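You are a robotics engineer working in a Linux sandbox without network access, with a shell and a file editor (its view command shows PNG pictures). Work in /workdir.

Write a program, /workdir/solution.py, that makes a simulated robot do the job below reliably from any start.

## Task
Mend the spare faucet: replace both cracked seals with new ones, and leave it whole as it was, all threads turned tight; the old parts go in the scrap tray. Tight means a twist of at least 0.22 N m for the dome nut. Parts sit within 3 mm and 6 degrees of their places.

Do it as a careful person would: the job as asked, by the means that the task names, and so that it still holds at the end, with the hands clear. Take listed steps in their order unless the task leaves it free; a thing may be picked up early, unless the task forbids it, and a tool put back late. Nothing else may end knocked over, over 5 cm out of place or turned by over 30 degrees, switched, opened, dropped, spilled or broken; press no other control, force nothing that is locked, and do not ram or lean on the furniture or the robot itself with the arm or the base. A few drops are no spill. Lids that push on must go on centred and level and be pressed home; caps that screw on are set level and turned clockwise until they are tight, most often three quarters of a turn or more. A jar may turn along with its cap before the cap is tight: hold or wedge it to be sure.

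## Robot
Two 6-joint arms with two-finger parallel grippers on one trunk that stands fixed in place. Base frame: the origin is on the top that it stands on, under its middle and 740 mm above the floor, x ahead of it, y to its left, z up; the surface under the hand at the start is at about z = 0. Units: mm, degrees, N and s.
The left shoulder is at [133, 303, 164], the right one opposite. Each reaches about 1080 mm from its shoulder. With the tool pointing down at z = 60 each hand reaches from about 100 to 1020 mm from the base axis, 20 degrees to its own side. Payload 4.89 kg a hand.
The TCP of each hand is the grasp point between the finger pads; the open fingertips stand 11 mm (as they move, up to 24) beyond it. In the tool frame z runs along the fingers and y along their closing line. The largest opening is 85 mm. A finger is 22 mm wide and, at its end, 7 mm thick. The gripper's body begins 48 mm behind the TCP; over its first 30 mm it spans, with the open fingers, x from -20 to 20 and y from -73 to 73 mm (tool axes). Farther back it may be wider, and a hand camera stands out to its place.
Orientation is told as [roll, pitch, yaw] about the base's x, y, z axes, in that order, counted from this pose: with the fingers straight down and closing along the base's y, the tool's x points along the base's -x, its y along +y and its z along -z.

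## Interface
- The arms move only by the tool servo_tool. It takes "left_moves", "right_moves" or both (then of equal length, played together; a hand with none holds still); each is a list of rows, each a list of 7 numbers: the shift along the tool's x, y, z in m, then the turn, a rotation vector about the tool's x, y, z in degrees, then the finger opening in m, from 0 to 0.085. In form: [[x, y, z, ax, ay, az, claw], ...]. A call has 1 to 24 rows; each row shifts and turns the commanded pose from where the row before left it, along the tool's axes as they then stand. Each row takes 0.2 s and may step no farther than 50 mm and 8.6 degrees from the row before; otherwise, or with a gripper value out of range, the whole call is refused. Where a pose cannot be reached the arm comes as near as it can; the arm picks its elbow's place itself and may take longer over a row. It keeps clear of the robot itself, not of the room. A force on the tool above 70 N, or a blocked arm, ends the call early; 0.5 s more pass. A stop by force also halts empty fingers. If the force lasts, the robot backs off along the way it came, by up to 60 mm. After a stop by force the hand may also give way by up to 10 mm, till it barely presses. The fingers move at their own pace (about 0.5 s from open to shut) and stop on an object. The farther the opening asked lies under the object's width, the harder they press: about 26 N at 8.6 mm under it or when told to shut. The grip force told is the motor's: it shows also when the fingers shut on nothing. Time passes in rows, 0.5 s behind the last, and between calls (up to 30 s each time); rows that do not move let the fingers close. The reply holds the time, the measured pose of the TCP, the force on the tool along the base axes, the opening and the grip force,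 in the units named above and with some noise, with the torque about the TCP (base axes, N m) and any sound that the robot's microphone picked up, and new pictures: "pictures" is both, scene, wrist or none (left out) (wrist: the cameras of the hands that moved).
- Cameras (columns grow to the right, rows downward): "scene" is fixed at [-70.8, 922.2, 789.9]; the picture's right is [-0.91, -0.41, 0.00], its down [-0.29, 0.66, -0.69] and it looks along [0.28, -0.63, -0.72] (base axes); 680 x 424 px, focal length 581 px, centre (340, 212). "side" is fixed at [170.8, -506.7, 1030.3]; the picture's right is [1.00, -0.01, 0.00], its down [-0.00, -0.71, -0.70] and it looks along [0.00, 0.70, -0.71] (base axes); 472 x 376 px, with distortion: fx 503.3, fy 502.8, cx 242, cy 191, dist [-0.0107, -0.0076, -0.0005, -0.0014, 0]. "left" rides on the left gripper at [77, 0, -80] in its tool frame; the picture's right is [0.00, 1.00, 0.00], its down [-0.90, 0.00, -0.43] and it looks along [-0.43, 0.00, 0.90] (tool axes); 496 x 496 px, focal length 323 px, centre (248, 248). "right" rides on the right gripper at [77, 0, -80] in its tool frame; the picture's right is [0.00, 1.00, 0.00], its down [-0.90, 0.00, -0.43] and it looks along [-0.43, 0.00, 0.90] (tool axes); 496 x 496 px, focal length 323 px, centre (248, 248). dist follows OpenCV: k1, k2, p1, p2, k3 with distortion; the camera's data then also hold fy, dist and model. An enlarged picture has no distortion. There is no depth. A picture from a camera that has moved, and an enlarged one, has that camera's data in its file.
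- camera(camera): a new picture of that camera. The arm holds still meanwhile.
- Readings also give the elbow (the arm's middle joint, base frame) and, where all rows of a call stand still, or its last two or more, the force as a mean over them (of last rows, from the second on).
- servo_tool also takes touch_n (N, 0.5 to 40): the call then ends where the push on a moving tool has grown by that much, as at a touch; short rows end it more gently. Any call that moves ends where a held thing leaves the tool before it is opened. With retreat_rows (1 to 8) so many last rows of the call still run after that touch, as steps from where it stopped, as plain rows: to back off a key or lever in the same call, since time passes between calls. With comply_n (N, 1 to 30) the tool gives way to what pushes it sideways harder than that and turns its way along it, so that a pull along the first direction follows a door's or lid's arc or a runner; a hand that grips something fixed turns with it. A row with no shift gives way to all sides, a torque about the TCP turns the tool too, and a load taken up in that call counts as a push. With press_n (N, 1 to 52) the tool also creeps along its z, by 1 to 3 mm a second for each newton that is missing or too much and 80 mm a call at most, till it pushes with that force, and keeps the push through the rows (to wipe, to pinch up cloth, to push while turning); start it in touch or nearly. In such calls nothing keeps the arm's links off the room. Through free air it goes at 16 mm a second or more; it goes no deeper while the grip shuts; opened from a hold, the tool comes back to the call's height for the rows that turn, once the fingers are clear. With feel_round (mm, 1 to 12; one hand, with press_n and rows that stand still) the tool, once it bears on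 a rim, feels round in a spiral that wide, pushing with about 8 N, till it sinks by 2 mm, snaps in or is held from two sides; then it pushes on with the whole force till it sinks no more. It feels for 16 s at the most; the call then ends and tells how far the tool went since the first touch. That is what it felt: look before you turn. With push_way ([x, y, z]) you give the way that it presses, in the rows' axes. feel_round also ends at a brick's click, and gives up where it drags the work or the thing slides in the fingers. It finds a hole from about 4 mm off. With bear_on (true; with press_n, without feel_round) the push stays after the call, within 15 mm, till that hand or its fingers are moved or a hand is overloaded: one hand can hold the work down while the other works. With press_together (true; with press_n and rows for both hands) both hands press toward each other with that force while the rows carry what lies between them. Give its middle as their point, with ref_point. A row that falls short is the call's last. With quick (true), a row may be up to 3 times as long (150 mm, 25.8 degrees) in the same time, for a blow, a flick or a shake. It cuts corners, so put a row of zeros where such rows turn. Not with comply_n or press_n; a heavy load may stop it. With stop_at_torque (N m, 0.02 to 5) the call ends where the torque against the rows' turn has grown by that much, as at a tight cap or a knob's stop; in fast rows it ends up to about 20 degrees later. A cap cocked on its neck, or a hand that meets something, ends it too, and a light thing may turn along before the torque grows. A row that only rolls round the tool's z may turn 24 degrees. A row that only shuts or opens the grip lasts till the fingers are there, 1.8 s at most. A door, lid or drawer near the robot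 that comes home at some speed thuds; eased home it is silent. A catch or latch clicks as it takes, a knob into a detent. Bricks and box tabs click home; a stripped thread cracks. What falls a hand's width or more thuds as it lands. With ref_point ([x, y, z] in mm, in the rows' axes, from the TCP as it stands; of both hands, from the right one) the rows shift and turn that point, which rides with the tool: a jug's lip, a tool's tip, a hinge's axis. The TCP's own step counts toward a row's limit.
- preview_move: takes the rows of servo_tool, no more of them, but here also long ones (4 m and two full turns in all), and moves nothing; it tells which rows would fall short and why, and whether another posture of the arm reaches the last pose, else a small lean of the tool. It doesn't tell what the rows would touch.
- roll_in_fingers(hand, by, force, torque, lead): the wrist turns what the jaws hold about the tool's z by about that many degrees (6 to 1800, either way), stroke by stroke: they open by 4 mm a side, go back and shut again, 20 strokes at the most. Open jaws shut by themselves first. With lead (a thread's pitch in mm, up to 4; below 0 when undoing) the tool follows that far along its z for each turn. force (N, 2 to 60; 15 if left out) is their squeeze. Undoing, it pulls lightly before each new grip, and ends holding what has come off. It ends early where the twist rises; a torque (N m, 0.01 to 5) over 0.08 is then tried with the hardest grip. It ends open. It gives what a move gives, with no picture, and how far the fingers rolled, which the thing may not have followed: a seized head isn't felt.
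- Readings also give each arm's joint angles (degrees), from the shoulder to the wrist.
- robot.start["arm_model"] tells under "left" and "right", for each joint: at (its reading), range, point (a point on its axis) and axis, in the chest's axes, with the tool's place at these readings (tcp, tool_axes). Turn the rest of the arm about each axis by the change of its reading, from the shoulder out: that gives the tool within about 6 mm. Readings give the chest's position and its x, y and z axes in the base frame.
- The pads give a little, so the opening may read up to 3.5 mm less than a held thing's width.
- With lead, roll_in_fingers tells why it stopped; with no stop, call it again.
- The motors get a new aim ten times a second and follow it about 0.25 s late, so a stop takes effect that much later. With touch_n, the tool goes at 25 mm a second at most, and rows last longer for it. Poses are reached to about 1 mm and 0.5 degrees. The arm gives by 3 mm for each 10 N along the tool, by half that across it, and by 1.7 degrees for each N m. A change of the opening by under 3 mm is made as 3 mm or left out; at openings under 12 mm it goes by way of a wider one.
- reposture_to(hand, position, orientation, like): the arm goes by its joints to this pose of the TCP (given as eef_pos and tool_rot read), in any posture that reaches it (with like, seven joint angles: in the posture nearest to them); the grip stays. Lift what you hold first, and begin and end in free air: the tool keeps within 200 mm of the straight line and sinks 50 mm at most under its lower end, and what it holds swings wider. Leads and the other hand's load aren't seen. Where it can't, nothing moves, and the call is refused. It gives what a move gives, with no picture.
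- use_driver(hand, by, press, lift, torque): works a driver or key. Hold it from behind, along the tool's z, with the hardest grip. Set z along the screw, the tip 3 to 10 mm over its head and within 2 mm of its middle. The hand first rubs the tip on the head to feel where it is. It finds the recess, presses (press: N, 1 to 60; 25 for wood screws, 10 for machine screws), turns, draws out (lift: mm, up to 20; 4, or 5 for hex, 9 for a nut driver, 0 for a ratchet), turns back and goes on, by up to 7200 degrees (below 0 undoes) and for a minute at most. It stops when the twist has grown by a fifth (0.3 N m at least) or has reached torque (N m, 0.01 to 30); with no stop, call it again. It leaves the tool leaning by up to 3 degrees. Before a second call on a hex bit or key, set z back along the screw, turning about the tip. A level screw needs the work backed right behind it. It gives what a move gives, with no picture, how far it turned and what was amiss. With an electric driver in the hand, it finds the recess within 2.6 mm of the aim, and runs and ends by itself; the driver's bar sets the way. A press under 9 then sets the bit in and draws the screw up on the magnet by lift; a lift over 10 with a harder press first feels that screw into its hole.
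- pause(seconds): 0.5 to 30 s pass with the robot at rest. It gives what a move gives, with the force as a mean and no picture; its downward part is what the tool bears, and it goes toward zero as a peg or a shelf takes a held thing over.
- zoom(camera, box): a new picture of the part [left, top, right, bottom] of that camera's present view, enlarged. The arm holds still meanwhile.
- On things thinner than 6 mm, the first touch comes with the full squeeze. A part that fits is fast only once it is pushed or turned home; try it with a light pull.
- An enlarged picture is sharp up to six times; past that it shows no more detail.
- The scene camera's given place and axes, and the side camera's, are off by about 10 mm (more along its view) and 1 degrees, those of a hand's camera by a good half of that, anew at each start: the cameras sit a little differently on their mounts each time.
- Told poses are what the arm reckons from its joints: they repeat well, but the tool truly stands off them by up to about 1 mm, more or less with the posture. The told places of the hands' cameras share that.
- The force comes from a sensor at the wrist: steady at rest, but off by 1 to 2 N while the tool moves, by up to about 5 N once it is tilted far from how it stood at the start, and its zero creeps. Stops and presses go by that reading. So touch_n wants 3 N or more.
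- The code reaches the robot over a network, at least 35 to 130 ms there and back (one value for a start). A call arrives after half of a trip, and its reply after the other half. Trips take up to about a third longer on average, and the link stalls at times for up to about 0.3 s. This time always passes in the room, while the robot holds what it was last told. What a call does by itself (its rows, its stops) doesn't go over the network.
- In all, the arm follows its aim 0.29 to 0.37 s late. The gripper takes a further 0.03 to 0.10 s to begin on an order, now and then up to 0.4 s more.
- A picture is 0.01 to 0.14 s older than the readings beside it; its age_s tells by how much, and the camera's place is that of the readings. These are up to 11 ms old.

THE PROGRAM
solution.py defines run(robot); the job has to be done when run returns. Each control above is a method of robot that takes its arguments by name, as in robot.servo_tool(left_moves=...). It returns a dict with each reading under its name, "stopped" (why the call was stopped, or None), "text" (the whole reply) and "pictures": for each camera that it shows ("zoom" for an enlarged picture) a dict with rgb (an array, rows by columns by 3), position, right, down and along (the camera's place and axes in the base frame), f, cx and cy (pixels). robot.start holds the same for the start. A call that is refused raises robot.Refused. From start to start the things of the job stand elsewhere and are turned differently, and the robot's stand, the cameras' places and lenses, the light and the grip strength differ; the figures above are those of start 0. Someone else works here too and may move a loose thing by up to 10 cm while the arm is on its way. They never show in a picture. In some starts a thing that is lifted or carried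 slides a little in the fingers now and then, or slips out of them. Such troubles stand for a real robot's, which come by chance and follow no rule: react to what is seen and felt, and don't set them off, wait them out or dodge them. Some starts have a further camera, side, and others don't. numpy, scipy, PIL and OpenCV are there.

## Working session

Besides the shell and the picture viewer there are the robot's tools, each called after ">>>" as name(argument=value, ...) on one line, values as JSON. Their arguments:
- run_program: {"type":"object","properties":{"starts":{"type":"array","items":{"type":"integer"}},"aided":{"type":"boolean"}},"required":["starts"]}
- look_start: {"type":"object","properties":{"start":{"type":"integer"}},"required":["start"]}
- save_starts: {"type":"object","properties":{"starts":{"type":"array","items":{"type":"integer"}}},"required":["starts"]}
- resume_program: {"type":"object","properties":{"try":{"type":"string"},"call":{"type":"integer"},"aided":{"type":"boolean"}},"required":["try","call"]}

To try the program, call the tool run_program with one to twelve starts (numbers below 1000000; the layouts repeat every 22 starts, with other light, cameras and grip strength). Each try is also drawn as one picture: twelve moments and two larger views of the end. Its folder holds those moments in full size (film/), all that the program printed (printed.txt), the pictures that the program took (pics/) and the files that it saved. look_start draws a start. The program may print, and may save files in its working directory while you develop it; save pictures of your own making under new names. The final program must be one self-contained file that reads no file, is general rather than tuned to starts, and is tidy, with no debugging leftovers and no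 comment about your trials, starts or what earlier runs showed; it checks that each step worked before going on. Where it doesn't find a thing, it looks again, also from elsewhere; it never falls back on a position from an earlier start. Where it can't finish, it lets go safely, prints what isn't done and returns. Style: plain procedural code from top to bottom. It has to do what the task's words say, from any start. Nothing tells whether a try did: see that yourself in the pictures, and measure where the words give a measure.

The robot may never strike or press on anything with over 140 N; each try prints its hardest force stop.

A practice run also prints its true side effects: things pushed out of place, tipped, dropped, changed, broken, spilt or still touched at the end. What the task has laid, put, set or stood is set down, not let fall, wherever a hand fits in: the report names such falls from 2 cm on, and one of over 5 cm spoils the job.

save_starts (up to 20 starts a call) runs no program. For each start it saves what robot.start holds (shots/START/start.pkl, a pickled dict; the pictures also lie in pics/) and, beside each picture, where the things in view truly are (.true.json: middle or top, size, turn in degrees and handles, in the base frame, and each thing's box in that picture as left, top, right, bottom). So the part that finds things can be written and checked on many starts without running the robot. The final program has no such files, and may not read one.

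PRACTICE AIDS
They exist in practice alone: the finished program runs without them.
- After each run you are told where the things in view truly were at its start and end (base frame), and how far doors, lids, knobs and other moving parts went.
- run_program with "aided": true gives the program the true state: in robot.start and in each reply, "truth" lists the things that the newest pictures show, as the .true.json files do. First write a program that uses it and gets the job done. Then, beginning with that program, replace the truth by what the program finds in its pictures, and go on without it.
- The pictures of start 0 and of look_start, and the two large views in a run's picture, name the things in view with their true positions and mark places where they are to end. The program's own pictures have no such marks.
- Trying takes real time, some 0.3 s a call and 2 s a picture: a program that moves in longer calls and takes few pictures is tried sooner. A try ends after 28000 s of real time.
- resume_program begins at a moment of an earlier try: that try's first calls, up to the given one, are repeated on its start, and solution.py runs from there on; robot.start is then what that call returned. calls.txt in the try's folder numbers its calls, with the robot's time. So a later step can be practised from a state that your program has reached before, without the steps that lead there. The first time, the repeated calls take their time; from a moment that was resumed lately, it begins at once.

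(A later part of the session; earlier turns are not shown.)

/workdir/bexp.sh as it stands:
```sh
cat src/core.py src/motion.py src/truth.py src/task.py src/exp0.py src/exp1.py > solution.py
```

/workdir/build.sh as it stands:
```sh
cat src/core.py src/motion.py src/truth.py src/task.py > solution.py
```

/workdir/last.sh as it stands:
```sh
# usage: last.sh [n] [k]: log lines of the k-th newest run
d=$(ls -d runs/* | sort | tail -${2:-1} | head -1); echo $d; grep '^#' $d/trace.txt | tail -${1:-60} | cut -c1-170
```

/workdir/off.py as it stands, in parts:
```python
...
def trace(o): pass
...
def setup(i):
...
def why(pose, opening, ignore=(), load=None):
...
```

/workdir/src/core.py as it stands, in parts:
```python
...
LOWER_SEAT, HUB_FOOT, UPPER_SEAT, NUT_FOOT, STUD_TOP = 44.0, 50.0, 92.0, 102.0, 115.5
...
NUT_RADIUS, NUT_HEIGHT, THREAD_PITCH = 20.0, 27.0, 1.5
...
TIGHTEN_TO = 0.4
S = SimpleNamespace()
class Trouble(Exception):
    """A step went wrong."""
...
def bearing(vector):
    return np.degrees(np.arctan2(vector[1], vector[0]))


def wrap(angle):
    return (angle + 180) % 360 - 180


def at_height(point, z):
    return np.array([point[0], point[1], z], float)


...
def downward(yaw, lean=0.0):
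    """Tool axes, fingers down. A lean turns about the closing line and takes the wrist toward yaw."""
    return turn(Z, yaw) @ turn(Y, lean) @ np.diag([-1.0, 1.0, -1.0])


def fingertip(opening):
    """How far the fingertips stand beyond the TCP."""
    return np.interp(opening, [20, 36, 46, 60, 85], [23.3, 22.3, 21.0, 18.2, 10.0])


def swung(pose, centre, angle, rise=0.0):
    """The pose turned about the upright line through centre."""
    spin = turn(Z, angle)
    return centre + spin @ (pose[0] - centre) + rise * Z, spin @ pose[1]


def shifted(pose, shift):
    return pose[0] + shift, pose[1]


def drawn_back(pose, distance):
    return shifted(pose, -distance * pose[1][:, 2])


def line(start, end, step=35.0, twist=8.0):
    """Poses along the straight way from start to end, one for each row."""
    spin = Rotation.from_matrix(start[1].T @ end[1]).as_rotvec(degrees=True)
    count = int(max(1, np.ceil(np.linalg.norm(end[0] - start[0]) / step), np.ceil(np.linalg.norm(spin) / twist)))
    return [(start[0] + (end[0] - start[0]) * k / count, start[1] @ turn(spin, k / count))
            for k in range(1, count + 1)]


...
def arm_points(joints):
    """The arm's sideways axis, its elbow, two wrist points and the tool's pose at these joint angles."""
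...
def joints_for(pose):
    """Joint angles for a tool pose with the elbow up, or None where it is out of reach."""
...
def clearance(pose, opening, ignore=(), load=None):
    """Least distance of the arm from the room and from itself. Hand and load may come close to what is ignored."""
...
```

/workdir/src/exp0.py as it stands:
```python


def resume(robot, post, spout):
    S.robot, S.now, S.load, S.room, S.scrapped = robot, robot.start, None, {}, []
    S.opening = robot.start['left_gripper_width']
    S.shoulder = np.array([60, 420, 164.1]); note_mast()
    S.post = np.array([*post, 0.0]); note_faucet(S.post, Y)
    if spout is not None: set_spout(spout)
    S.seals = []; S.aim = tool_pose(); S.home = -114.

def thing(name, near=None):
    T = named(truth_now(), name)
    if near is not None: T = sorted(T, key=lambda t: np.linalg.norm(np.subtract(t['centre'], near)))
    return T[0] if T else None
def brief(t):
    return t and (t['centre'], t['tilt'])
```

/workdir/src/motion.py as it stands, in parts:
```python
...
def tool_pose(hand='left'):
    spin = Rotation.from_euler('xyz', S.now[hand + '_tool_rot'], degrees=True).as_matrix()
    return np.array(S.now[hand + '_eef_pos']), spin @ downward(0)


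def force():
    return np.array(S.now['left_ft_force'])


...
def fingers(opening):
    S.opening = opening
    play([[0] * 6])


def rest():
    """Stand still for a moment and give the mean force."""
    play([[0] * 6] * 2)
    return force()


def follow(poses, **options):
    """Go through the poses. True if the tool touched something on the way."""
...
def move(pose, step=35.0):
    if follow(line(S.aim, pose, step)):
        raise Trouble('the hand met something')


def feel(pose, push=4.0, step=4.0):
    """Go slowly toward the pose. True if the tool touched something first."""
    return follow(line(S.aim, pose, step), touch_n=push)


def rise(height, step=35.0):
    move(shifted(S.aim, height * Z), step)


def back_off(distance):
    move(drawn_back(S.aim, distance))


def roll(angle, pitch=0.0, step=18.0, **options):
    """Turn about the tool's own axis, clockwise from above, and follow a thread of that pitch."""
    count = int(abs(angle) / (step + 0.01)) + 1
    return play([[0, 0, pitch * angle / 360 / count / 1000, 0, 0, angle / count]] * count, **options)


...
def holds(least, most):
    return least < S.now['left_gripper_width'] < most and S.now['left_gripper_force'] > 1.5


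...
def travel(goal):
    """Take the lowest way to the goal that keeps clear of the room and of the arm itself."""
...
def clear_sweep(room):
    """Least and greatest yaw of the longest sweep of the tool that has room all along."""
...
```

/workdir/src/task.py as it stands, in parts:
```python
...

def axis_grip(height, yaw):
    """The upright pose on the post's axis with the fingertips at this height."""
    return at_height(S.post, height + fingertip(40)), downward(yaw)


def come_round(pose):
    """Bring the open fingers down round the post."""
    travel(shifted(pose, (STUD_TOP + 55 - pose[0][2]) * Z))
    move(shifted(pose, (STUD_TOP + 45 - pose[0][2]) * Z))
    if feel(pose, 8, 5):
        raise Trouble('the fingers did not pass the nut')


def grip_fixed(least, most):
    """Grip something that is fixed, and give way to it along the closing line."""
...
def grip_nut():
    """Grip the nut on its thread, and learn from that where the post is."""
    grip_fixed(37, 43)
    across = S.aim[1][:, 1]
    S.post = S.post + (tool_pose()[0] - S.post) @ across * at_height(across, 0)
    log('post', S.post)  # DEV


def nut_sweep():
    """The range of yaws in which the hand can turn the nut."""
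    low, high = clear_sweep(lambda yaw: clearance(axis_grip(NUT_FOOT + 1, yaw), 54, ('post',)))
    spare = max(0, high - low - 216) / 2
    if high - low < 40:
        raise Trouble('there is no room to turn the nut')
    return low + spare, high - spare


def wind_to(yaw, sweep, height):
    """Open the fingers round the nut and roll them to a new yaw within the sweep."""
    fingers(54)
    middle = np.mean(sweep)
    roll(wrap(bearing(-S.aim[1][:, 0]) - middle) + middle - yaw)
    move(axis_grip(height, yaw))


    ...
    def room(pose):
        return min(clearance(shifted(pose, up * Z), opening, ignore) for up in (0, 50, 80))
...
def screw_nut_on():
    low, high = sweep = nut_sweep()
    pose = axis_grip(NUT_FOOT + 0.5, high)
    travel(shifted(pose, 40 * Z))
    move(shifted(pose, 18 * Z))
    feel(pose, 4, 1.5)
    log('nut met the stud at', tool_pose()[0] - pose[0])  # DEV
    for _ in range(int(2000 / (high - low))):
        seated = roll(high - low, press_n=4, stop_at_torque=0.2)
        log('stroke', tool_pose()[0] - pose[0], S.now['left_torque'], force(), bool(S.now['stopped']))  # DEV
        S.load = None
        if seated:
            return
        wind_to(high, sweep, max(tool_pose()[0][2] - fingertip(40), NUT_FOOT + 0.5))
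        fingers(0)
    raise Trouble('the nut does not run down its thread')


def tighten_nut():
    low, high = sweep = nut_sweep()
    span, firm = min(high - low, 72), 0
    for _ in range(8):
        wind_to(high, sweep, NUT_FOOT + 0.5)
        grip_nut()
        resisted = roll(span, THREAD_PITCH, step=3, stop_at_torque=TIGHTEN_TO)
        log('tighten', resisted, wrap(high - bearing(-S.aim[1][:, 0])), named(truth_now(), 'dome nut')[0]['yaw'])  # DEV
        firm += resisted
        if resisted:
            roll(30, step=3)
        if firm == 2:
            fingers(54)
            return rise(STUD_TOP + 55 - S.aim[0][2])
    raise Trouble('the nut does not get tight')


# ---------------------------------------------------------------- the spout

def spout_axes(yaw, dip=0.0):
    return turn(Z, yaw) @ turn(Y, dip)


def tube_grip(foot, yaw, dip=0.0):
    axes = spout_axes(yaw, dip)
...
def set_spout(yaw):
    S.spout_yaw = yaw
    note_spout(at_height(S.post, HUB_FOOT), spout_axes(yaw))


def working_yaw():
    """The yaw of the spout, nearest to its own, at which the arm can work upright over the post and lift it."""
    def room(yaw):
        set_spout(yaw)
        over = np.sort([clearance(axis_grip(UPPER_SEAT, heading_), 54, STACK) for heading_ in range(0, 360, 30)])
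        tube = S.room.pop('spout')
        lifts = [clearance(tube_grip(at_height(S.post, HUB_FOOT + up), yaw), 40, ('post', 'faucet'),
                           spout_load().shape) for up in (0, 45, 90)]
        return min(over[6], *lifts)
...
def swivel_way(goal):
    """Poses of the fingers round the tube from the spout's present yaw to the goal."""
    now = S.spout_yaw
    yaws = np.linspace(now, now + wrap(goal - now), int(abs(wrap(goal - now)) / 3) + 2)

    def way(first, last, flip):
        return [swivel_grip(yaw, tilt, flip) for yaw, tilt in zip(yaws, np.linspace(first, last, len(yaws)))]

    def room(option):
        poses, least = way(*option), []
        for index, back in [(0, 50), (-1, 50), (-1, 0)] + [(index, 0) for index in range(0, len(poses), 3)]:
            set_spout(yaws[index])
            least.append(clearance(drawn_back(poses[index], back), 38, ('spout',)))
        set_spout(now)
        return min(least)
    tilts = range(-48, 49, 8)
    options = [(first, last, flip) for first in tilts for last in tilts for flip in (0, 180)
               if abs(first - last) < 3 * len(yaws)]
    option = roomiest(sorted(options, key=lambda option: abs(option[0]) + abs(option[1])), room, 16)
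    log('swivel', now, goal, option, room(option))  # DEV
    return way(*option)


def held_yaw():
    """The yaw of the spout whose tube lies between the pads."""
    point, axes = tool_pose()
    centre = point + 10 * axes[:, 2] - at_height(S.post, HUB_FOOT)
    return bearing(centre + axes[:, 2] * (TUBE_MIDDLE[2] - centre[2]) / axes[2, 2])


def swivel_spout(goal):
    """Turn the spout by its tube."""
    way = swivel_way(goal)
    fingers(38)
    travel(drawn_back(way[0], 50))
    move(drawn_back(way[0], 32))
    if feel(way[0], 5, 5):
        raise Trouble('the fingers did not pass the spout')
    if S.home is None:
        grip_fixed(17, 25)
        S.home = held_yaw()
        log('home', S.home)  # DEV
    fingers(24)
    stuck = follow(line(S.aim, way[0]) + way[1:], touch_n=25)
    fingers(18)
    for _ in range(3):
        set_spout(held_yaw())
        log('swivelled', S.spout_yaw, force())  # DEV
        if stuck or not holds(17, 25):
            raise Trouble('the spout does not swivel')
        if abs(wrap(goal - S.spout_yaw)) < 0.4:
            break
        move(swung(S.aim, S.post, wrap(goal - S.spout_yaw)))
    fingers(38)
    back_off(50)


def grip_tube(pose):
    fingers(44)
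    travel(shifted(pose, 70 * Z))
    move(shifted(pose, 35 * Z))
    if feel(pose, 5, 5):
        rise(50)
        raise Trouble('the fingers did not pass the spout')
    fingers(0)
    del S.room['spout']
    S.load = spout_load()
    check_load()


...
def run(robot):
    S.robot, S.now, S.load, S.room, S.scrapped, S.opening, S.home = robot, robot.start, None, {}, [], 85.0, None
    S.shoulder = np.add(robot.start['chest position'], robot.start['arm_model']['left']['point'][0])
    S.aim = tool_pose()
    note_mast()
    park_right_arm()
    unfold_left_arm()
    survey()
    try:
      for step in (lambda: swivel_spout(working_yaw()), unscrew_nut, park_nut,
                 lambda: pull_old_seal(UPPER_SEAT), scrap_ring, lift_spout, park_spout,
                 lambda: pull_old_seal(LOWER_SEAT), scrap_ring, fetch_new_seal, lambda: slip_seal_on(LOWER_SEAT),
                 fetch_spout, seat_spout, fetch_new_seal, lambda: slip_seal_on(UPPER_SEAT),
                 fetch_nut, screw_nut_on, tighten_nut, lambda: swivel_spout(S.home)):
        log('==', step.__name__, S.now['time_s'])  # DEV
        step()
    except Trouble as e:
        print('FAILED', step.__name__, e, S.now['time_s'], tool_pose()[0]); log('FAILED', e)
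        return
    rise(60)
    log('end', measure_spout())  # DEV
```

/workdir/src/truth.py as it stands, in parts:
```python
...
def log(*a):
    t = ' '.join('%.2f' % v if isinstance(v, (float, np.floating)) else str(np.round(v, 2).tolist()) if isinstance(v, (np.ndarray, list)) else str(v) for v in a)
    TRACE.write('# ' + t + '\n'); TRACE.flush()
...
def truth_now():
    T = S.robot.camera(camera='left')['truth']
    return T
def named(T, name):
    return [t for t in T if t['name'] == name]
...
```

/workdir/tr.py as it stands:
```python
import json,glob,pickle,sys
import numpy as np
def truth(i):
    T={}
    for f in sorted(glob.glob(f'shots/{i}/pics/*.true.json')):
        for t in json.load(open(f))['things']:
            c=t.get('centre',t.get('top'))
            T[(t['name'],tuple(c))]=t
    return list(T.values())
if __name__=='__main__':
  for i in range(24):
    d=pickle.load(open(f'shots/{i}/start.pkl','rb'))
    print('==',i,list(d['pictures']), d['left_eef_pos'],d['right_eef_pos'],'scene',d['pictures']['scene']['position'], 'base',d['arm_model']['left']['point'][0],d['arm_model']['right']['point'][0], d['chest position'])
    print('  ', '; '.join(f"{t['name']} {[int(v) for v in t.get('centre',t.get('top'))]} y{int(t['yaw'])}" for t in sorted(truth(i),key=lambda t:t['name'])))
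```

>>> run_program(starts=[2,4], aided=true)

```text
start 2: the program ran to its end; ended at 25 s after 13 calls; force stops 0; side effects: fix swivel is still touched; picture: runs/042_start2/film.png
truly, at the start (base frame, mm): seal middle [391.0, 203.0, 5.0], turned -143.0 degrees; swivel spout middle [226.0, 455.0, 89.0], turned -114.0 degrees; seal middle [360.0, 386.0, 5.0], turned -31.0 degrees; dome nut middle [255.0, 520.0, 115.0], turned -90.0 degrees; cracked seal middle [255.0, 520.0, 97.0], turned -90.0 degrees; fix scrap top [147.0, 213.0, 4.0], turned -99.0 degrees; leaflet middle [571.0, 267.0, 133.0], turned -83.0 degrees; spares block middle [250.0, 45.0, 10.0], turned -90.0 degrees
truly, at the end (base frame, mm): seal middle [391.0, 203.0, 5.0], turned -143.0 degrees; swivel spout middle [248.0, 449.0, 89.0], turned -96.0 degrees; seal middle [360.0, 386.0, 5.0], turned -31.0 degrees; dome nut middle [255.0, 520.0, 116.0], turned -72.0 degrees; cracked seal middle [255.0, 519.0, 97.0], turned -72.0 degrees; fix scrap top [147.0, 213.0, 4.0], turned -99.0 degrees; scrap tray middle [147.0, 213.0, 11.0], turned -99.0 degrees; leaflet middle [571.0, 267.0, 133.0], turned -83.0 degrees; spares block middle [250.0, 45.0, 10.0], turned -90.0 degrees; seedling pot middle [313.0, -335.0, 24.0], turned -90.0 degrees; seedling pot middle [313.0, -255.0, 24.0], turned -90.0 degrees; pot deck middle [435.0, -325.0, 13.0], turned -90.0 degrees; seedling pot middle [240.0, -375.0, 24.0], turned -90.0 degrees; seedling pot middle [240.0, -295.0, 24.0], turned -90.0 degrees; leaflet middle [629.0, -500.0, 133.0], turned -90.0 degrees
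FAILED <lambda> the spout does not swivel 25.4 [249.7 407.9 121.7]

start 4: the program ran to its end; ended at 28 s after 15 calls; force stops 0; side effects: fix swivel is still touched; picture: runs/042_start4/film.png
truly, at the start (base frame, mm): seal middle [106.0, 59.0, 5.0], turned -153.0 degrees; swivel spout middle [226.0, 455.0, 89.0], turned -114.0 degrees; seal middle [147.0, 155.0, 5.0], turned -96.0 degrees; dome nut middle [255.0, 520.0, 115.0], turned -90.0 degrees; cracked seal middle [255.0, 520.0, 97.0], turned -90.0 degrees; fix scrap top [219.0, 295.0, 4.0], turned 76.0 degrees; leaflet middle [463.0, 327.0, 133.0], turned -72.0 degrees; spares block middle [250.0, 45.0, 10.0], turned -90.0 degrees; scrap tray middle [219.0, 295.0, 11.0], turned 76.0 degrees; vent cap middle [315.0, -175.0, 8.0], turned -90.0 degrees; seedling pot middle [240.0, -215.0, 24.0], turned -90.0 degrees; seedling pot middle [313.0, -255.0, 24.0], turned -90.0 degrees
truly, at the end (base frame, mm): seal middle [106.0, 59.0, 5.0], turned -153.0 degrees; swivel spout middle [270.0, 450.0, 89.0], turned -78.0 degrees; seal middle [147.0, 155.0, 5.0], turned -96.0 degrees; dome nut middle [255.0, 520.0, 116.0], turned -53.0 degrees; cracked seal middle [255.0, 520.0, 97.0], turned -54.0 degrees; fix scrap top [219.0, 295.0, 4.0], turned 76.0 degrees; scrap tray middle [219.0, 295.0, 11.0], turned 76.0 degrees; leaflet middle [463.0, 327.0, 133.0], turned -72.0 degrees; spares block middle [250.0, 45.0, 10.0], turned -90.0 degrees; seedling pot middle [313.0, -335.0, 24.0], turned -90.0 degrees; seedling pot middle [313.0, -255.0, 24.0], turned -90.0 degrees; pot deck middle [435.0, -325.0, 13.0], turned -90.0 degrees; seedling pot middle [240.0, -375.0, 24.0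], turned -90.0 degrees; seedling pot middle [240.0, -295.0, 24.0], turned -90.0 degrees; leaflet middle [630.0, -500.0, 133.0], turned -90.0 degrees
FAILED <lambda> the spout does not swivel 28.0 [281.9 412.1 122.9]
```

```bash
cd /workdir; sh last.sh 125 2 | grep -v -e post -e pick -e "table at" | sed 's/^# //' | tr '\n' ';'; echo; sh last.sh 125 1 | grep -v -e post -e pick -e "table at"| sed 's/^# //' | tr '\n' ';'
```

```text
runs/042_start2;== <lambda> 3.00;swivel -114.00 -42.00 (-32, 0, 180) 11.69;home -113.66;swivelled -95.08 [-3.4, 2.0, 1.3];FAILED the spout does not swivel;
runs/042_start4;== <lambda> 3.30;swivel -114.00 -54.00 (-32, -8, 180) 11.47;home -113.82;swivelled -77.91 [0.9, -2.0, 1.1];FAILED the spout does not swivel;
```

```bash
cd /workdir && tail -14 runs/042_start2/trace.txt | cut -c1-260; tail -6 runs/042_start4/trace.txt | cut -c1-260
```

```text
10.5 p[244.7, 419.7, 158.6] r[31.9, 24.9, 65.7] F[0.0, 0.5, 0.0] T[-0.05, 0.0, -0.04] w37.5/0.0 q-27.8 e[-0.5, -0.1, 1.0]  
11.5 p[233.9, 417.6, 143.8] r[31.9, 25.1, 66.0] F[0.0, 0.3, 0.0] T[-0.03, 0.0, -0.05] w37.5/0.1 q-28.6 e[0.0, -0.2, 0.0]  
13.8 p[214.0, 414.1, 119.3] r[31.9, 25.1, 66.0] F[0.4, -0.5, 0.5] T[0.07, -0.01, -0.11] w37.5/0.1 q-29.9 e[0.3, -0.1, 0.1] {'touch_n': 5} 
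15.0 p[214.0, 414.1, 119.4] r[31.9, 25.1, 66.0] F[0.2, -0.7, 0.4] T[0.08, -0.02, -0.13] w37.5/0.1 q-29.9 e[0.3, -0.1, 0.2]  
16.2 p[214.6, 413.6, 119.3] r[31.8, 25.0, 66.1] F[1.8, -2.2, 0.6] T[0.01, -0.24, 0.09] w20.1/28.1 q-29.8 e[0.9, -0.6, 0.1]  
17.4 p[214.5, 413.7, 119.3] r[31.8, 25.0, 66.1] F[1.9, -2.6, 1.0] T[0.12, -0.19, 0.04] w20.1/27.6 q-29.8 e[0.8, -0.5, 0.1]  
18.5 p[214.4, 413.7, 119.3] r[31.9, 25.0, 66.1] F[1.1, -2.5, 0.8] T[0.1, -0.27, 0.08] w20.1/28.3 q-29.8 e[0.5, -0.4, 0.2]  
19.7 p[214.3, 413.7, 119.3] r[31.9, 25.0, 66.1] F[1.3, -2.5, 1.1] T[0.11, -0.21, -0.13] w20.1/27.7 q-29.8 e[0.4, -0.4, 0.2]  
# home -113.66
21.0 p[213.7, 414.5, 119.3] r[31.9, 25.0, 66.1] F[-0.2, 0.0, 0.5] T[-0.01, -0.08, -0.07] w23.9/0.2 q-30.0 e[-0.2, 0.4, 0.2]  
24.0 p[250.1, 407.9, 121.2] r[23.2, 25.1, 88.0] F[-0.3, 0.2, 0.8] T[0.03, -0.05, -0.05] w23.9/0.1 q-41.9 e[-81.0, -28.9, 0.6] {'touch_n': 25} stopped in row 11 (left hand): the force on the tool changed by as muc
25.4 p[249.7, 407.9, 121.7] r[23.3, 25.3, 87.5] F[-3.4, 2.0, 1.3] T[-0.18, -0.07, -0.22] w20.8/17.3 q-41.7 e[-0.4, 0.0, 0.5]  
# swivelled -95.08 [-3.4, 2.0, 1.3]
# FAILED the spout does not swivel
# home -113.82
22.4 p[214.0, 414.5, 118.6] r[32.1, 24.7, 66.1] F[0.4, 0.0, 1.8] T[0.02, -0.08, -0.02] w24.0/0.0 q-29.7 e[-0.3, 0.7, -0.2]  
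26.7 p[282.2, 411.6, 122.8] r[17.4, 25.4, 104.6] F[-0.1, -1.9, 1.6] T[0.36, -0.04, -0.06] w24.4/0.0 q-49.4 e[-40.2, -17.9, 2.3] {'touch_n': 25} stopped in row 17 (left hand): the force on the tool changed by as muc
28.0 p[281.9, 412.1, 122.9] r[17.1, 25.5, 104.0] F[0.9, -2.0, 1.1] T[0.35, -0.07, -0.28] w20.4/17.5 q-49.5 e[-0.3, 0.5, 0.1]  
# swivelled -77.91 [0.9, -2.0, 1.1]
# FAILED the spout does not swivel
```

```bash
cd /workdir && grep " 21.0 s" runs/042_start2/calls.txt; cat > src/exp1.py <<'EOF'

def run(robot):
    resume(robot, (255.0, 520.0), -114)
    way = swivel_way(-42)
    S.opening = 24
    k = 0
    while k < len(way) - 1:
        hit = follow(line(S.aim, way[k]) + way[k + 1:], touch_n=10)
        k = int(np.argmin([np.linalg.norm(p[0] - S.aim[0]) for p in way])) + 1
        t = thing('swivel spout'); n = thing('dome nut')
        print(hit, round(held_yaw()), force(), S.now['left_gripper_width'], t and (t['yaw'], t['tilt']), n and (n['yaw'], n['centre'][2]), S.now['text'].split('heard')[1:])
EOF
sh bexp.sh
```

```text
11 21.0 s servo_tool
```

>>> resume_program(try="runs/042_start2", call=11, aided=true)

```text
start 2: the program ran to its end; ended at 42 s after 27 calls; force stops 0; side effects: none; picture: runs/043_start2/film.png
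truly, at the start (base frame, mm): seal middle [391.0, 203.0, 5.0], turned -143.0 degrees; swivel spout middle [226.0, 455.0, 89.0], turned -114.0 degrees; seal middle [360.0, 386.0, 5.0], turned -31.0 degrees; dome nut middle [255.0, 520.0, 115.0], turned -90.0 degrees; cracked seal middle [255.0, 520.0, 97.0], turned -90.0 degrees; fix scrap top [147.0, 213.0, 4.0], turned -99.0 degrees; leaflet middle [571.0, 267.0, 133.0], turned -83.0 degrees; spares block middle [250.0, 45.0, 10.0], turned -90.0 degrees
truly, at the end (base frame, mm): seal middle [391.0, 203.0, 5.0], turned -143.0 degrees; swivel spout middle [307.0, 471.0, 89.0], turned -43.0 degrees; seal middle [360.0, 386.0, 5.0], turned -31.0 degrees; dome nut middle [255.0, 520.0, 116.0], turned -68.0 degrees; cracked seal middle [255.0, 519.0, 97.0], turned -19.0 degrees; fix scrap top [147.0, 213.0, 4.0], turned -99.0 degrees; leaflet middle [571.0, 267.0, 133.0], turned -83.0 degrees; scrap tray middle [147.0, 213.0, 11.0], turned -99.0 degrees; seedling pot middle [313.0, -335.0, 24.0], turned -90.0 degrees; spares block middle [250.0, 45.0, 10.0], turned -90.0 degrees; seedling pot middle [313.0, -255.0, 24.0], turned -90.0 degrees; pot deck middle [435.0, -325.0, 13.0], turned -90.0 degrees; seedling pot middle [240.0, -375.0, 24.0], turned -90.0 degrees; seedling pot middle [240.0, -295.0, 24.0], turned -90.0 degrees; leaflet middle [629.0, -500.0, 133.0], turned -90.0 degrees
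True -112 [-0.4 -0.4 -0.8] 23.9 (-113.0, 0) (-88.0, 115.0) []
True -111 [-0.5 -0.4 -0.4] 23.9 (-112.0, 0) (-86.0, 115.0) []
True -109 [-0.5  0.5  0.5] 23.9 (-110.0, 0) (-85.0, 115.0) []
True -107 [ 0.2 -0.4  0.6] 23.9 (-108.0, 0) (-83.0, 115.0) []
True -105 [ 2.2 -0.8 -0.2] 24.5 (-104.0, 0) (-80.0, 116.0) []
True -96 [ 1.5 -0.6  0. ] 24.5 (-96.0, 0) (-76.0, 116.0) []
True -92 [1.2 0.  1.1] 24.5 (-91.0, 0) (-73.0, 116.0) []
True -86 [0.8 0.1 0.7] 24.5 (-86.0, 0) (-70.0, 116.0) []
False -42 [-0.9  0.2  1.2] 24.5 (-43.0, 0) (-68.0, 116.0) []
```

```bash
cd /workdir && tail -1 runs/043_start2/calls.txt; cat > src/exp1.py <<'EOF'

def run(robot):
    resume(robot, (255.0, 520.0), -43)
    fingers(38); back_off(50); fingers(60)
    low, high = nut_sweep(); come_round(axis_grip(NUT_FOOT + 0.5, high))
    tighten_nut()
    for goal, grip, lim in ((-114, 18, 20), (-100, 0, 20), (-114, 0, 20)):
        way = swivel_way(goal)
        fingers(38); travel(drawn_back(way[0], 50)); move(way[0]); fingers(grip)
        k = 0
        while k < len(way) - 1:
            hit = follow(line(S.aim, way[k]) + way[k + 1:], touch_n=lim)
            k = int(np.argmin([np.linalg.norm(p[0] - S.aim[0]) for p in way])) + 1
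            t = thing('swivel spout'); n = thing('dome nut')
            print(lim, hit, round(held_yaw(), 1), force(), S.now['left_gripper_width'], t and (t['yaw'], t['tilt']), n and (n['yaw'], n['centre'][2]), S.now['text'].split('heard')[1:])
            if not hit: break
            lim = min(40, lim + 5)
        set_spout(held_yaw()); fingers(38); back_off(50)
EOF
sh bexp.sh
```

```text
38 42.2 s camera
```

>>> resume_program(try="runs/043_start2", call=38, aided=true)

```text
start 2: the program ran to its end; ended at 165 s after 86 calls; force stops 0; side effects: none; picture: runs/044_start2/film.png
truly, at the start (base frame, mm): seal middle [391.0, 203.0, 5.0], turned -143.0 degrees; swivel spout middle [226.0, 455.0, 89.0], turned -114.0 degrees; seal middle [360.0, 386.0, 5.0], turned -31.0 degrees; dome nut middle [255.0, 520.0, 115.0], turned -90.0 degrees; cracked seal middle [255.0, 520.0, 97.0], turned -90.0 degrees; fix scrap top [147.0, 213.0, 4.0], turned -99.0 degrees; leaflet middle [571.0, 267.0, 133.0], turned -83.0 degrees; spares block middle [250.0, 45.0, 10.0], turned -90.0 degrees
truly, at the end (base frame, mm): seal middle [391.0, 203.0, 5.0], turned -143.0 degrees; swivel spout middle [231.0, 453.0, 89.0], turned -110.0 degrees; seal middle [360.0, 386.0, 5.0], turned -31.0 degrees; dome nut middle [255.0, 520.0, 115.0], turned -178.0 degrees; cracked seal middle [255.0, 520.0, 97.0], turned -86.0 degrees; fix scrap top [147.0, 213.0, 4.0], turned -99.0 degrees; scrap tray middle [147.0, 213.0, 11.0], turned -99.0 degrees; leaflet middle [571.0, 267.0, 133.0], turned -83.0 degrees; spares block middle [250.0, 45.0, 10.0], turned -90.0 degrees; seedling pot middle [313.0, -335.0, 24.0], turned -90.0 degrees; seedling pot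 middle [313.0, -255.0, 24.0], turned -90.0 degrees; pot deck middle [435.0, -325.0, 13.0], turned -90.0 degrees; seedling pot middle [240.0, -375.0, 24.0], turned -90.0 degrees; seedling pot middle [240.0, -295.0, 24.0], turned -90.0 degrees; leaflet middle [629.0, -500.0, 133.0], turned -90.0 degrees
20 True -71.8 [-12.8  -2.6   2.8] 20.1 (-72.0, 0) (-141.0, 115.0) []
25 True -80.2 [-18.8   0.    3.7] 20.1 (-81.0, 0) (-149.0, 115.0) []
30 True -98.8 [-16.8   6.4   2.6] 20.8 (-100.0, 0) (-168.0, 115.0) []
35 False -107.8 [24.7 -9.1  1. ] 21.1 (-109.0, 0) (-177.0, 115.0) []
20 True -105.4 [13.9 -6.  -1.6] 20.1 (-106.0, 0) (-175.0, 115.0) []
25 False -105.3 [-19.4  11.1   9.5] 20.5 (-106.0, 0) (-174.0, 115.0) []
20 True -109.1 [-18.9  10.2   4.3] 20.1 (-110.0, 0) (-178.0, 115.0) []
25 False -108.9 [ 9.2 -6.2  0.5] 20.8 (-110.0, 0) (-178.0, 115.0) []
```

```bash
cd /workdir && sh last.sh 20 | tr '\n' ';'
```

```text
runs/044_start2;# post [255.23, 519.37, 0.0];# tighten True 52.10 -107.00;# post [255.22, 519.41, 0.0];# tighten False 72.00 -113.00;# post [255.22, 519.41, 0.0];# tighten True 0.50 -113.00;# swivel -43 -114 (-8, -32, 180) 11.64;# swivel -107.81 -100 (-24, -24, 0) 11.91;# swivel -105.32 -114 (-24, -32, 0) 13.57;
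```

```bash
cd /workdir && python3 - <<'EOF'
s=open('src/task.py').read()
s=s.replace('''def axis_grip(height, yaw):
    """The upright pose on the post's axis with the fingertips at this height."""
    return at_height(S.post, height + fingertip(40)), downward(yaw)
''','''def axis_grip(height, yaw, lean=0.0):
    """The pose with the fingertips at this height and the pads, 8 mm from their ends, on the post's axis."""
    axes = downward(yaw, lean)
    return at_height(S.post, height + 8) - (fingertip(40) - 8) * axes[:, 2], axes
''')
s=s.replace('''    across = S.aim[1][:, 1]
    S.post = S.post + (tool_pose()[0] - S.post) @ across * at_height(across, 0)''','''    across = at_height(S.aim[1][:, 1], 0)
    S.post = S.post + (tool_pose()[0] - S.post) @ across * across''')
a=s.index("def nut_sweep()")
s=s[:a]+'''def leaned_sweep():
    """The least lean of the tool that lets it turn the nut with the spout at home, and the yaws of that stroke."""
    best = 0, 0, 0
    for lean in (0, 12, -12, 20, -20, 26, -26, 32, -32, 38, -38):
        low, high = clear_sweep(lambda yaw: min(
            clearance(shifted(axis_grip(NUT_FOOT, yaw, lean), up * Z), 54, ('post',)) for up in (0, 50)))
        if high - low > best[2] - best[1]:
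            best = lean, low, high
        if high - low >= 60:
            break
    lean, low, high = best
    if high - low < 20:
        raise Trouble('there is no room to turn the nut')
    spare = max(0, high - low - 60) / 2
    return lean, low + spare, high - spare


def swing(angle, pitch=0.0, step=3.0, **options):
    """Turn the tool about the post's axis, anticlockwise from above, and follow a thread of that pitch."""
    angles = np.linspace(0, angle, int(abs(angle) / step) + 2)[1:]
    return follow([swung(S.aim, S.post, part, pitch * part / 360) for part in angles], **options)


def let_go_of_post():
    fingers(54)
    rise(STUD_TOP + 55 - S.aim[0][2])


def loosen_nut():
    """Ease the nut till the spout can swivel under it."""
    lean, low, high = leaned_sweep()
    log('loosen', lean, low, high)  # DEV
    fingers(62)
    turned = 0
    come_round(axis_grip(NUT_FOOT, low, lean))
    for _ in range(8):
        grip_nut()
        swing(high - low, THREAD_PITCH)
        twists = [abs(twist_on_post()) for _ in range(3)]
        log('twist', twists, named(truth_now(), 'dome nut')[0]['yaw'])  # DEV
        turned += high - low
        if turned >= 100 and max(twists) < 0.2:
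            return let_go_of_post()
        fingers(54)
        swing(low - high, step=8)
    raise Trouble('the nut does not come loose')


def twist_on_post():
    """The twist about the post's axis that the tool bears."""
    push = rest()
    return S.now['left_torque'][2] + np.cross(tool_pose()[0] - S.post, push)[2] / 1000


'''+s[a:]
a=s.index("def tighten_nut()"); b=s.index("# ---------------------------------------------------------------- the spout")
s=s[:a]+'''def tighten_nut():
    """Turn the nut in strokes till it has withstood the twist asked for three times."""
    lean, low, high = leaned_sweep()
    fingers(54)
    come_round(axis_grip(NUT_FOOT, high, lean))
    firm = 0
    for _ in range(int(600 / (high - low))):
        grip_nut()
        resisted = swing(low - high, stop_at_torque=TIGHTEN_TO)
        left = wrap(bearing(S.aim[1][:, 1]) - 90 - low)
        log('tighten', resisted, left, named(truth_now(), 'dome nut')[0]['yaw'], force())  # DEV
        if resisted:
            swing(-left)
        firm += resisted
        log('  then', named(truth_now(), 'dome nut')[0]['yaw'], [twist_on_post() for _ in range(3)])  # DEV
        if firm == 3:
            return let_go_of_post()
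        fingers(54)
        swing(high - low, step=8)
        move(axis_grip(NUT_FOOT, high, lean))
    raise Trouble('the nut does not get tight')


'''+s[b:]
s=s.replace('''        S.load = None
        if seated:
            return
        wind_to(high, sweep, max(tool_pose()[0][2] - fingertip(40), NUT_FOOT + 0.5))
        fingers(0)
    raise Trouble('the nut does not run down its thread')
''','''        S.load = None
        wind_to(low if seated else high, sweep, max(tool_pose()[0][2] - fingertip(40), NUT_FOOT + 0.5))
        fingers(0)
        if seated:
            roll(-min(high - low, 80), THREAD_PITCH)
            return let_go_of_post()
    raise Trouble('the nut does not run down its thread')
''')
a=s.index("def swivel_spout(goal)"); b=s.index("def grip_tube(pose)")
s=s[:a]+'''def straddle_tube(pose):
    fingers(38)
    travel(drawn_back(pose, 50))
    move(drawn_back(pose, 32))
    if feel(pose, 5, 5):
        raise Trouble('the fingers did not pass the spout')


def feel_spout():
    """Find the exact yaw of the spout while the nut holds it."""
    straddle_tube(swivel_way(S.spout_yaw)[0])
    grip_fixed(17, 25)
    set_spout(held_yaw())
    log('felt', S.spout_yaw)  # DEV
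    fingers(38)
    back_off(50)


def swivel_spout(goal):
    """Turn the loose spout by its tube."""
    way = swivel_way(goal)
    straddle_tube(way[0])
    fingers(24)
    stuck = follow(way[1:], touch_n=20)
    fingers(18)
    set_spout(held_yaw())
    log('swivelled', S.spout_yaw, force())  # DEV
    if stuck or not holds(17, 25):
        raise Trouble('the spout does not swivel')
    fingers(38)
    back_off(50)


'''+s[b:]
s=s.replace("if abs(first - last) < 3 * len(yaws)]","if abs(first - last) <= abs(yaws[-1] - now)]")
s=s.replace("for step in (lambda: swivel_spout(working_yaw()), unscrew_nut,","feel_spout(); S.home = S.spout_yaw\n      for step in (loosen_nut, lambda: swivel_spout(working_yaw()), unscrew_nut,")
s=s.replace("screw_nut_on, tighten_nut, lambda: swivel_spout(S.home)):","screw_nut_on, lambda: swivel_spout(S.home + 1), tighten_nut, feel_spout):")
s=s.replace("    try:\n      feel_spout","    step = feel_spout\n    try:\n      feel_spout")
open('src/task.py','w').write(s)
EOF
sh build.sh
```

```text
(no output)
```

>>> run_program(starts=[2,4], aided=true)

```text
start 2: the program ran to its end; ended at 298 s after 174 calls; force stops 0; side effects: none; picture: runs/045_start2/film.png
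truly, at the start (base frame, mm): seal middle [391.0, 203.0, 5.0], turned -143.0 degrees; swivel spout middle [226.0, 455.0, 89.0], turned -114.0 degrees; seal middle [360.0, 386.0, 5.0], turned -31.0 degrees; dome nut middle [255.0, 520.0, 115.0], turned -90.0 degrees; cracked seal middle [255.0, 520.0, 97.0], turned -90.0 degrees; fix scrap top [147.0, 213.0, 4.0], turned -99.0 degrees; leaflet middle [571.0, 267.0, 133.0], turned -83.0 degrees; spares block middle [250.0, 45.0, 10.0], turned -90.0 degrees
truly, at the end (base frame, mm): seal middle [391.0, 203.0, 5.0], turned -143.0 degrees; swivel spout middle [487.0, 570.0, 28.0], turned -42.0 degrees; seal middle [360.0, 386.0, 5.0], turned -31.0 degrees; dome nut middle [404.0, 518.0, 14.0], turned 178.0 degrees; cracked seal middle [255.0, 520.0, 49.0], turned -71.0 degrees; cracked seal middle [153.0, 188.0, 9.0], turned -15.0 degrees; fix scrap top [147.0, 213.0, 4.0], turned -99.0 degrees; leaflet middle [571.0, 267.0, 133.0], turned -83.0 degrees; seedling pot middle [313.0, -335.0, 24.0], turned -90.0 degrees; seedling pot middle [313.0, -255.0, 24.0], turned -90.0 degrees; pot deck middle [435.0, -325.0, 13.0], turned -90.0 degrees; seedling pot middle [240.0, -375.0, 24.0], turned -90.0 degrees; seedling pot middle [240.0, -295.0, 24.0], turned -90.0 degrees; leaflet middle [629.0, -500.0, 133.0], turned -90.0 degrees
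FAILED <lambda> there is no room for the hand 297.5 [471.4 581.   83. ]

start 4: the program ran to its end; ended at 299 s after 183 calls; force stops 0; side effects: fix swivel is still touched; picture: runs/045_start4/film.png
truly, at the start (base frame, mm): seal middle [106.0, 59.0, 5.0], turned -153.0 degrees; swivel spout middle [226.0, 455.0, 89.0], turned -114.0 degrees; seal middle [147.0, 155.0, 5.0], turned -96.0 degrees; dome nut middle [255.0, 520.0, 115.0], turned -90.0 degrees; cracked seal middle [255.0, 520.0, 97.0], turned -90.0 degrees; fix scrap top [219.0, 295.0, 4.0], turned 76.0 degrees; leaflet middle [463.0, 327.0, 133.0], turned -72.0 degrees; spares block middle [250.0, 45.0, 10.0], turned -90.0 degrees; scrap tray middle [219.0, 295.0, 11.0], turned 76.0 degrees; vent cap middle [315.0, -175.0, 8.0], turned -90.0 degrees; seedling pot middle [240.0, -215.0, 24.0], turned -90.0 degrees; seedling pot middle [313.0, -255.0, 24.0], turned -90.0 degrees
truly, at the end (base frame, mm): seal middle [106.0, 59.0, 5.0], turned -153.0 degrees; swivel spout middle [477.0, 642.0, 68.0], turned -54.0 degrees; seal middle [147.0, 155.0, 5.0], turned -96.0 degrees; dome nut middle [389.0, 594.0, 14.0], turned -155.0 degrees; cracked seal middle [255.0, 520.0, 49.0], turned -72.0 degrees; cracked seal middle [223.0, 269.0, 9.0], turned -45.0 degrees; fix scrap top [219.0, 295.0, 4.0], turned 76.0 degrees; leaflet middle [463.0, 327.0, 133.0], turned -72.0 degrees; seedling pot middle [313.0, -335.0, 24.0], turned -90.0 degrees; seedling pot middle [313.0, -255.0, 24.0], turned -90.0 degrees; pot deck middle [435.0, -325.0, 13.0], turned -90.0 degrees; seedling pot middle [240.0, -375.0, 24.0], turned -90.0 degrees; seedling pot middle [240.0, -295.0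, 24.0], turned -90.0 degrees; leaflet middle [630.0, -500.0, 133.0], turned -90.0 degrees; scrap tray middle [219.0, 295.0, 11.0], turned 76.0 degrees
FAILED park_spout the arm could not get there 298.6 [465.5 657.2  75.1]
```

```bash
cd /workdir; sh last.sh 125 2 | grep -v -e post -e pick -e "table at" | sed 's/^# //' | tr '\n' ';'; echo; sh last.sh 125 1 | grep -v -e post -e pick -e "table at"| sed 's/^# //' | tr '\n' ';'
```

```text
runs/045_start2;swivel -114.00 -114.00 (-32, -32, 0) 19.11;felt -113.55;== loosen_nut 23.10;loosen 26 -80.00 -20.00;twist [0.06, 0.08, 0.0] -32.00;twist [0.05, 0.14, 0.1] 26.00;== <lambda> 68.10;swivel -113.55 -41.55 (-32, 0, 180) 11.78;swivelled -41.87 [-0.5, -0.1, 0.4];== unscrew_nut 91.10;== park_nut 219.90;spot [405.42, 519.46, 0.0] 0;== <lambda> 232.50;== scrap_ring 250.90;tray lean 12.00;== lift_spout 264.40;== park_spout 286.20;spot [428.63, 619.46, 0.0] -41.87;== <lambda> 297.50;FAILED there is no room for the hand;
runs/045_start4;swivel -114.00 -114.00 (-32, -32, 0) 18.89;felt -113.79;== loosen_nut 22.50;loosen 26 -80.00 -20.00;twist [0.11, 0.09, 0.08] -32.00;twist [0.08, 0.11, 0.09] 26.00;== <lambda> 69.00;swivel -113.79 -53.79 (-32, -8, 180) 11.50;swivelled -54.18 [0.3, -3.1, 0.5];== unscrew_nut 88.80;== park_nut 220.40;spot [384.66, 594.94, 0.0] 0;== <lambda> 231.80;== scrap_ring 252.20;tray lean 12.00;== lift_spout 274.10;== park_spout 291.40;spot [431.54, 696.72, 0.0] -54.18;FAILED the arm could not get there;
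```

```bash
cd /workdir && tail -5 runs/045_start4/trace.txt | cut -c1-420; cat > t1.py <<'EOF'
exec(open('off.py').read())
setup(2); del S.room['spout']
for z in (65,94,165):
  print([why((at_height(S.post,z),downward(y)),46,('post','faucet')) for y in (-90,0)])
import re
E=[]
for l in open('runs/045_start2/trace.txt'):
    m=re.search(r'w([\d.]+)/([\d.]+) q\S+ e\[(.*?)\]  $',l)
    if m and float(m[2])<1: E.append(eval(m[3]))
E=np.array(E); print(len(E),E.mean(0),E.std(0),np.abs(E).max(0))
EOF
python3 t1.py
```

```text
# == park_spout 291.40
# spot [431.54, 696.72, 0.0] -54.18
296.4 p[465.5, 649.1, 83.3] r[-0.1, 12.8, -54.0] F[0.4, 1.2, -3.0] T[-0.12, 0.12, 0.05] w20.8/31.1 q-39.4 e[0.1, -0.6, -0.6]  
298.6 p[465.5, 657.2, 75.1] r[1.3, 13.0, -53.6] F[0.6, 0.8, -3.2] T[-0.06, 0.12, 0.02] w20.8/30.7 q-40.1 e[0.1, 7.5, 31.2]  stopped in row 3 (left hand): the arm was blocked (forearm on somethin | the left forearm leant on something, up to 66 N | hardest press of base, trunk or arm so far: 63 N | stops so far: 1
# FAILED the arm could not get there
['noIK', 'noIK']
[([('faucet/shoulder', 33), ('self', 48), ('mast/upper', 57)], -65), ([('self', 22), ('faucet/shoulder', 33), ('mast/upper', 57)], -65)]
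[([('faucet/shoulder', 33), ('mast/upper', 37), ('mast/far', 44)], -65), ([('faucet/shoulder', 33), ('self', 37), ('mast/upper', 37)], -65)]
76 [-0.3 -0.5 -0.2] [0.5 0.5 0.4] [1.7 1.7 1.3]
```

```bash
cd /workdir && cat > t1.py <<'EOF'
exec(open('off.py').read())
setup(4); del S.room['spout']
for z in (83,75,43):
    p=(np.array([465.5,649.1,z]),downward(-54,13)); print(why(p,21), joints_for(p), [np.round(v) for v in arm_points(joints_for(p))[1:4]])
EOF
python3 t1.py; python3 -c "
import cv2
a=cv2.imread('/workdir/runs/045_start4/film.png'); cv2.imwrite('/workdir/pics/m1.png',cv2.resize(a[600:,:640],None,fx=1.6,fy=1.6,interpolation=cv2.INTER_CUBIC))"
```

```text
([('leaflet/far', 15), ('leaflet/hand', 27), ('tray/shoulder', 62)], -39) [-39.3   9.  123.7 133.4 103.  -93.4] [array([112., 462., 584.]), array([335., 645., 317.]), array([497., 605., 319.])]
([('leaflet/far', 8), ('leaflet/hand', 29), ('tray/shoulder', 62)], -39) [-39.3   9.9 124.2 134.8 103.  -93.4] [array([117., 466., 583.]), array([335., 645., 309.]), array([497., 605., 311.])]
([('leaflet/far', -11), ('leaflet/hand', 40), ('tray/shoulder', 62)], -39) [-39.3  13.7 125.9 140.4 103.  -93.4] [array([138., 484., 577.]), array([335., 645., 277.]), array([497., 605., 279.])]
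```

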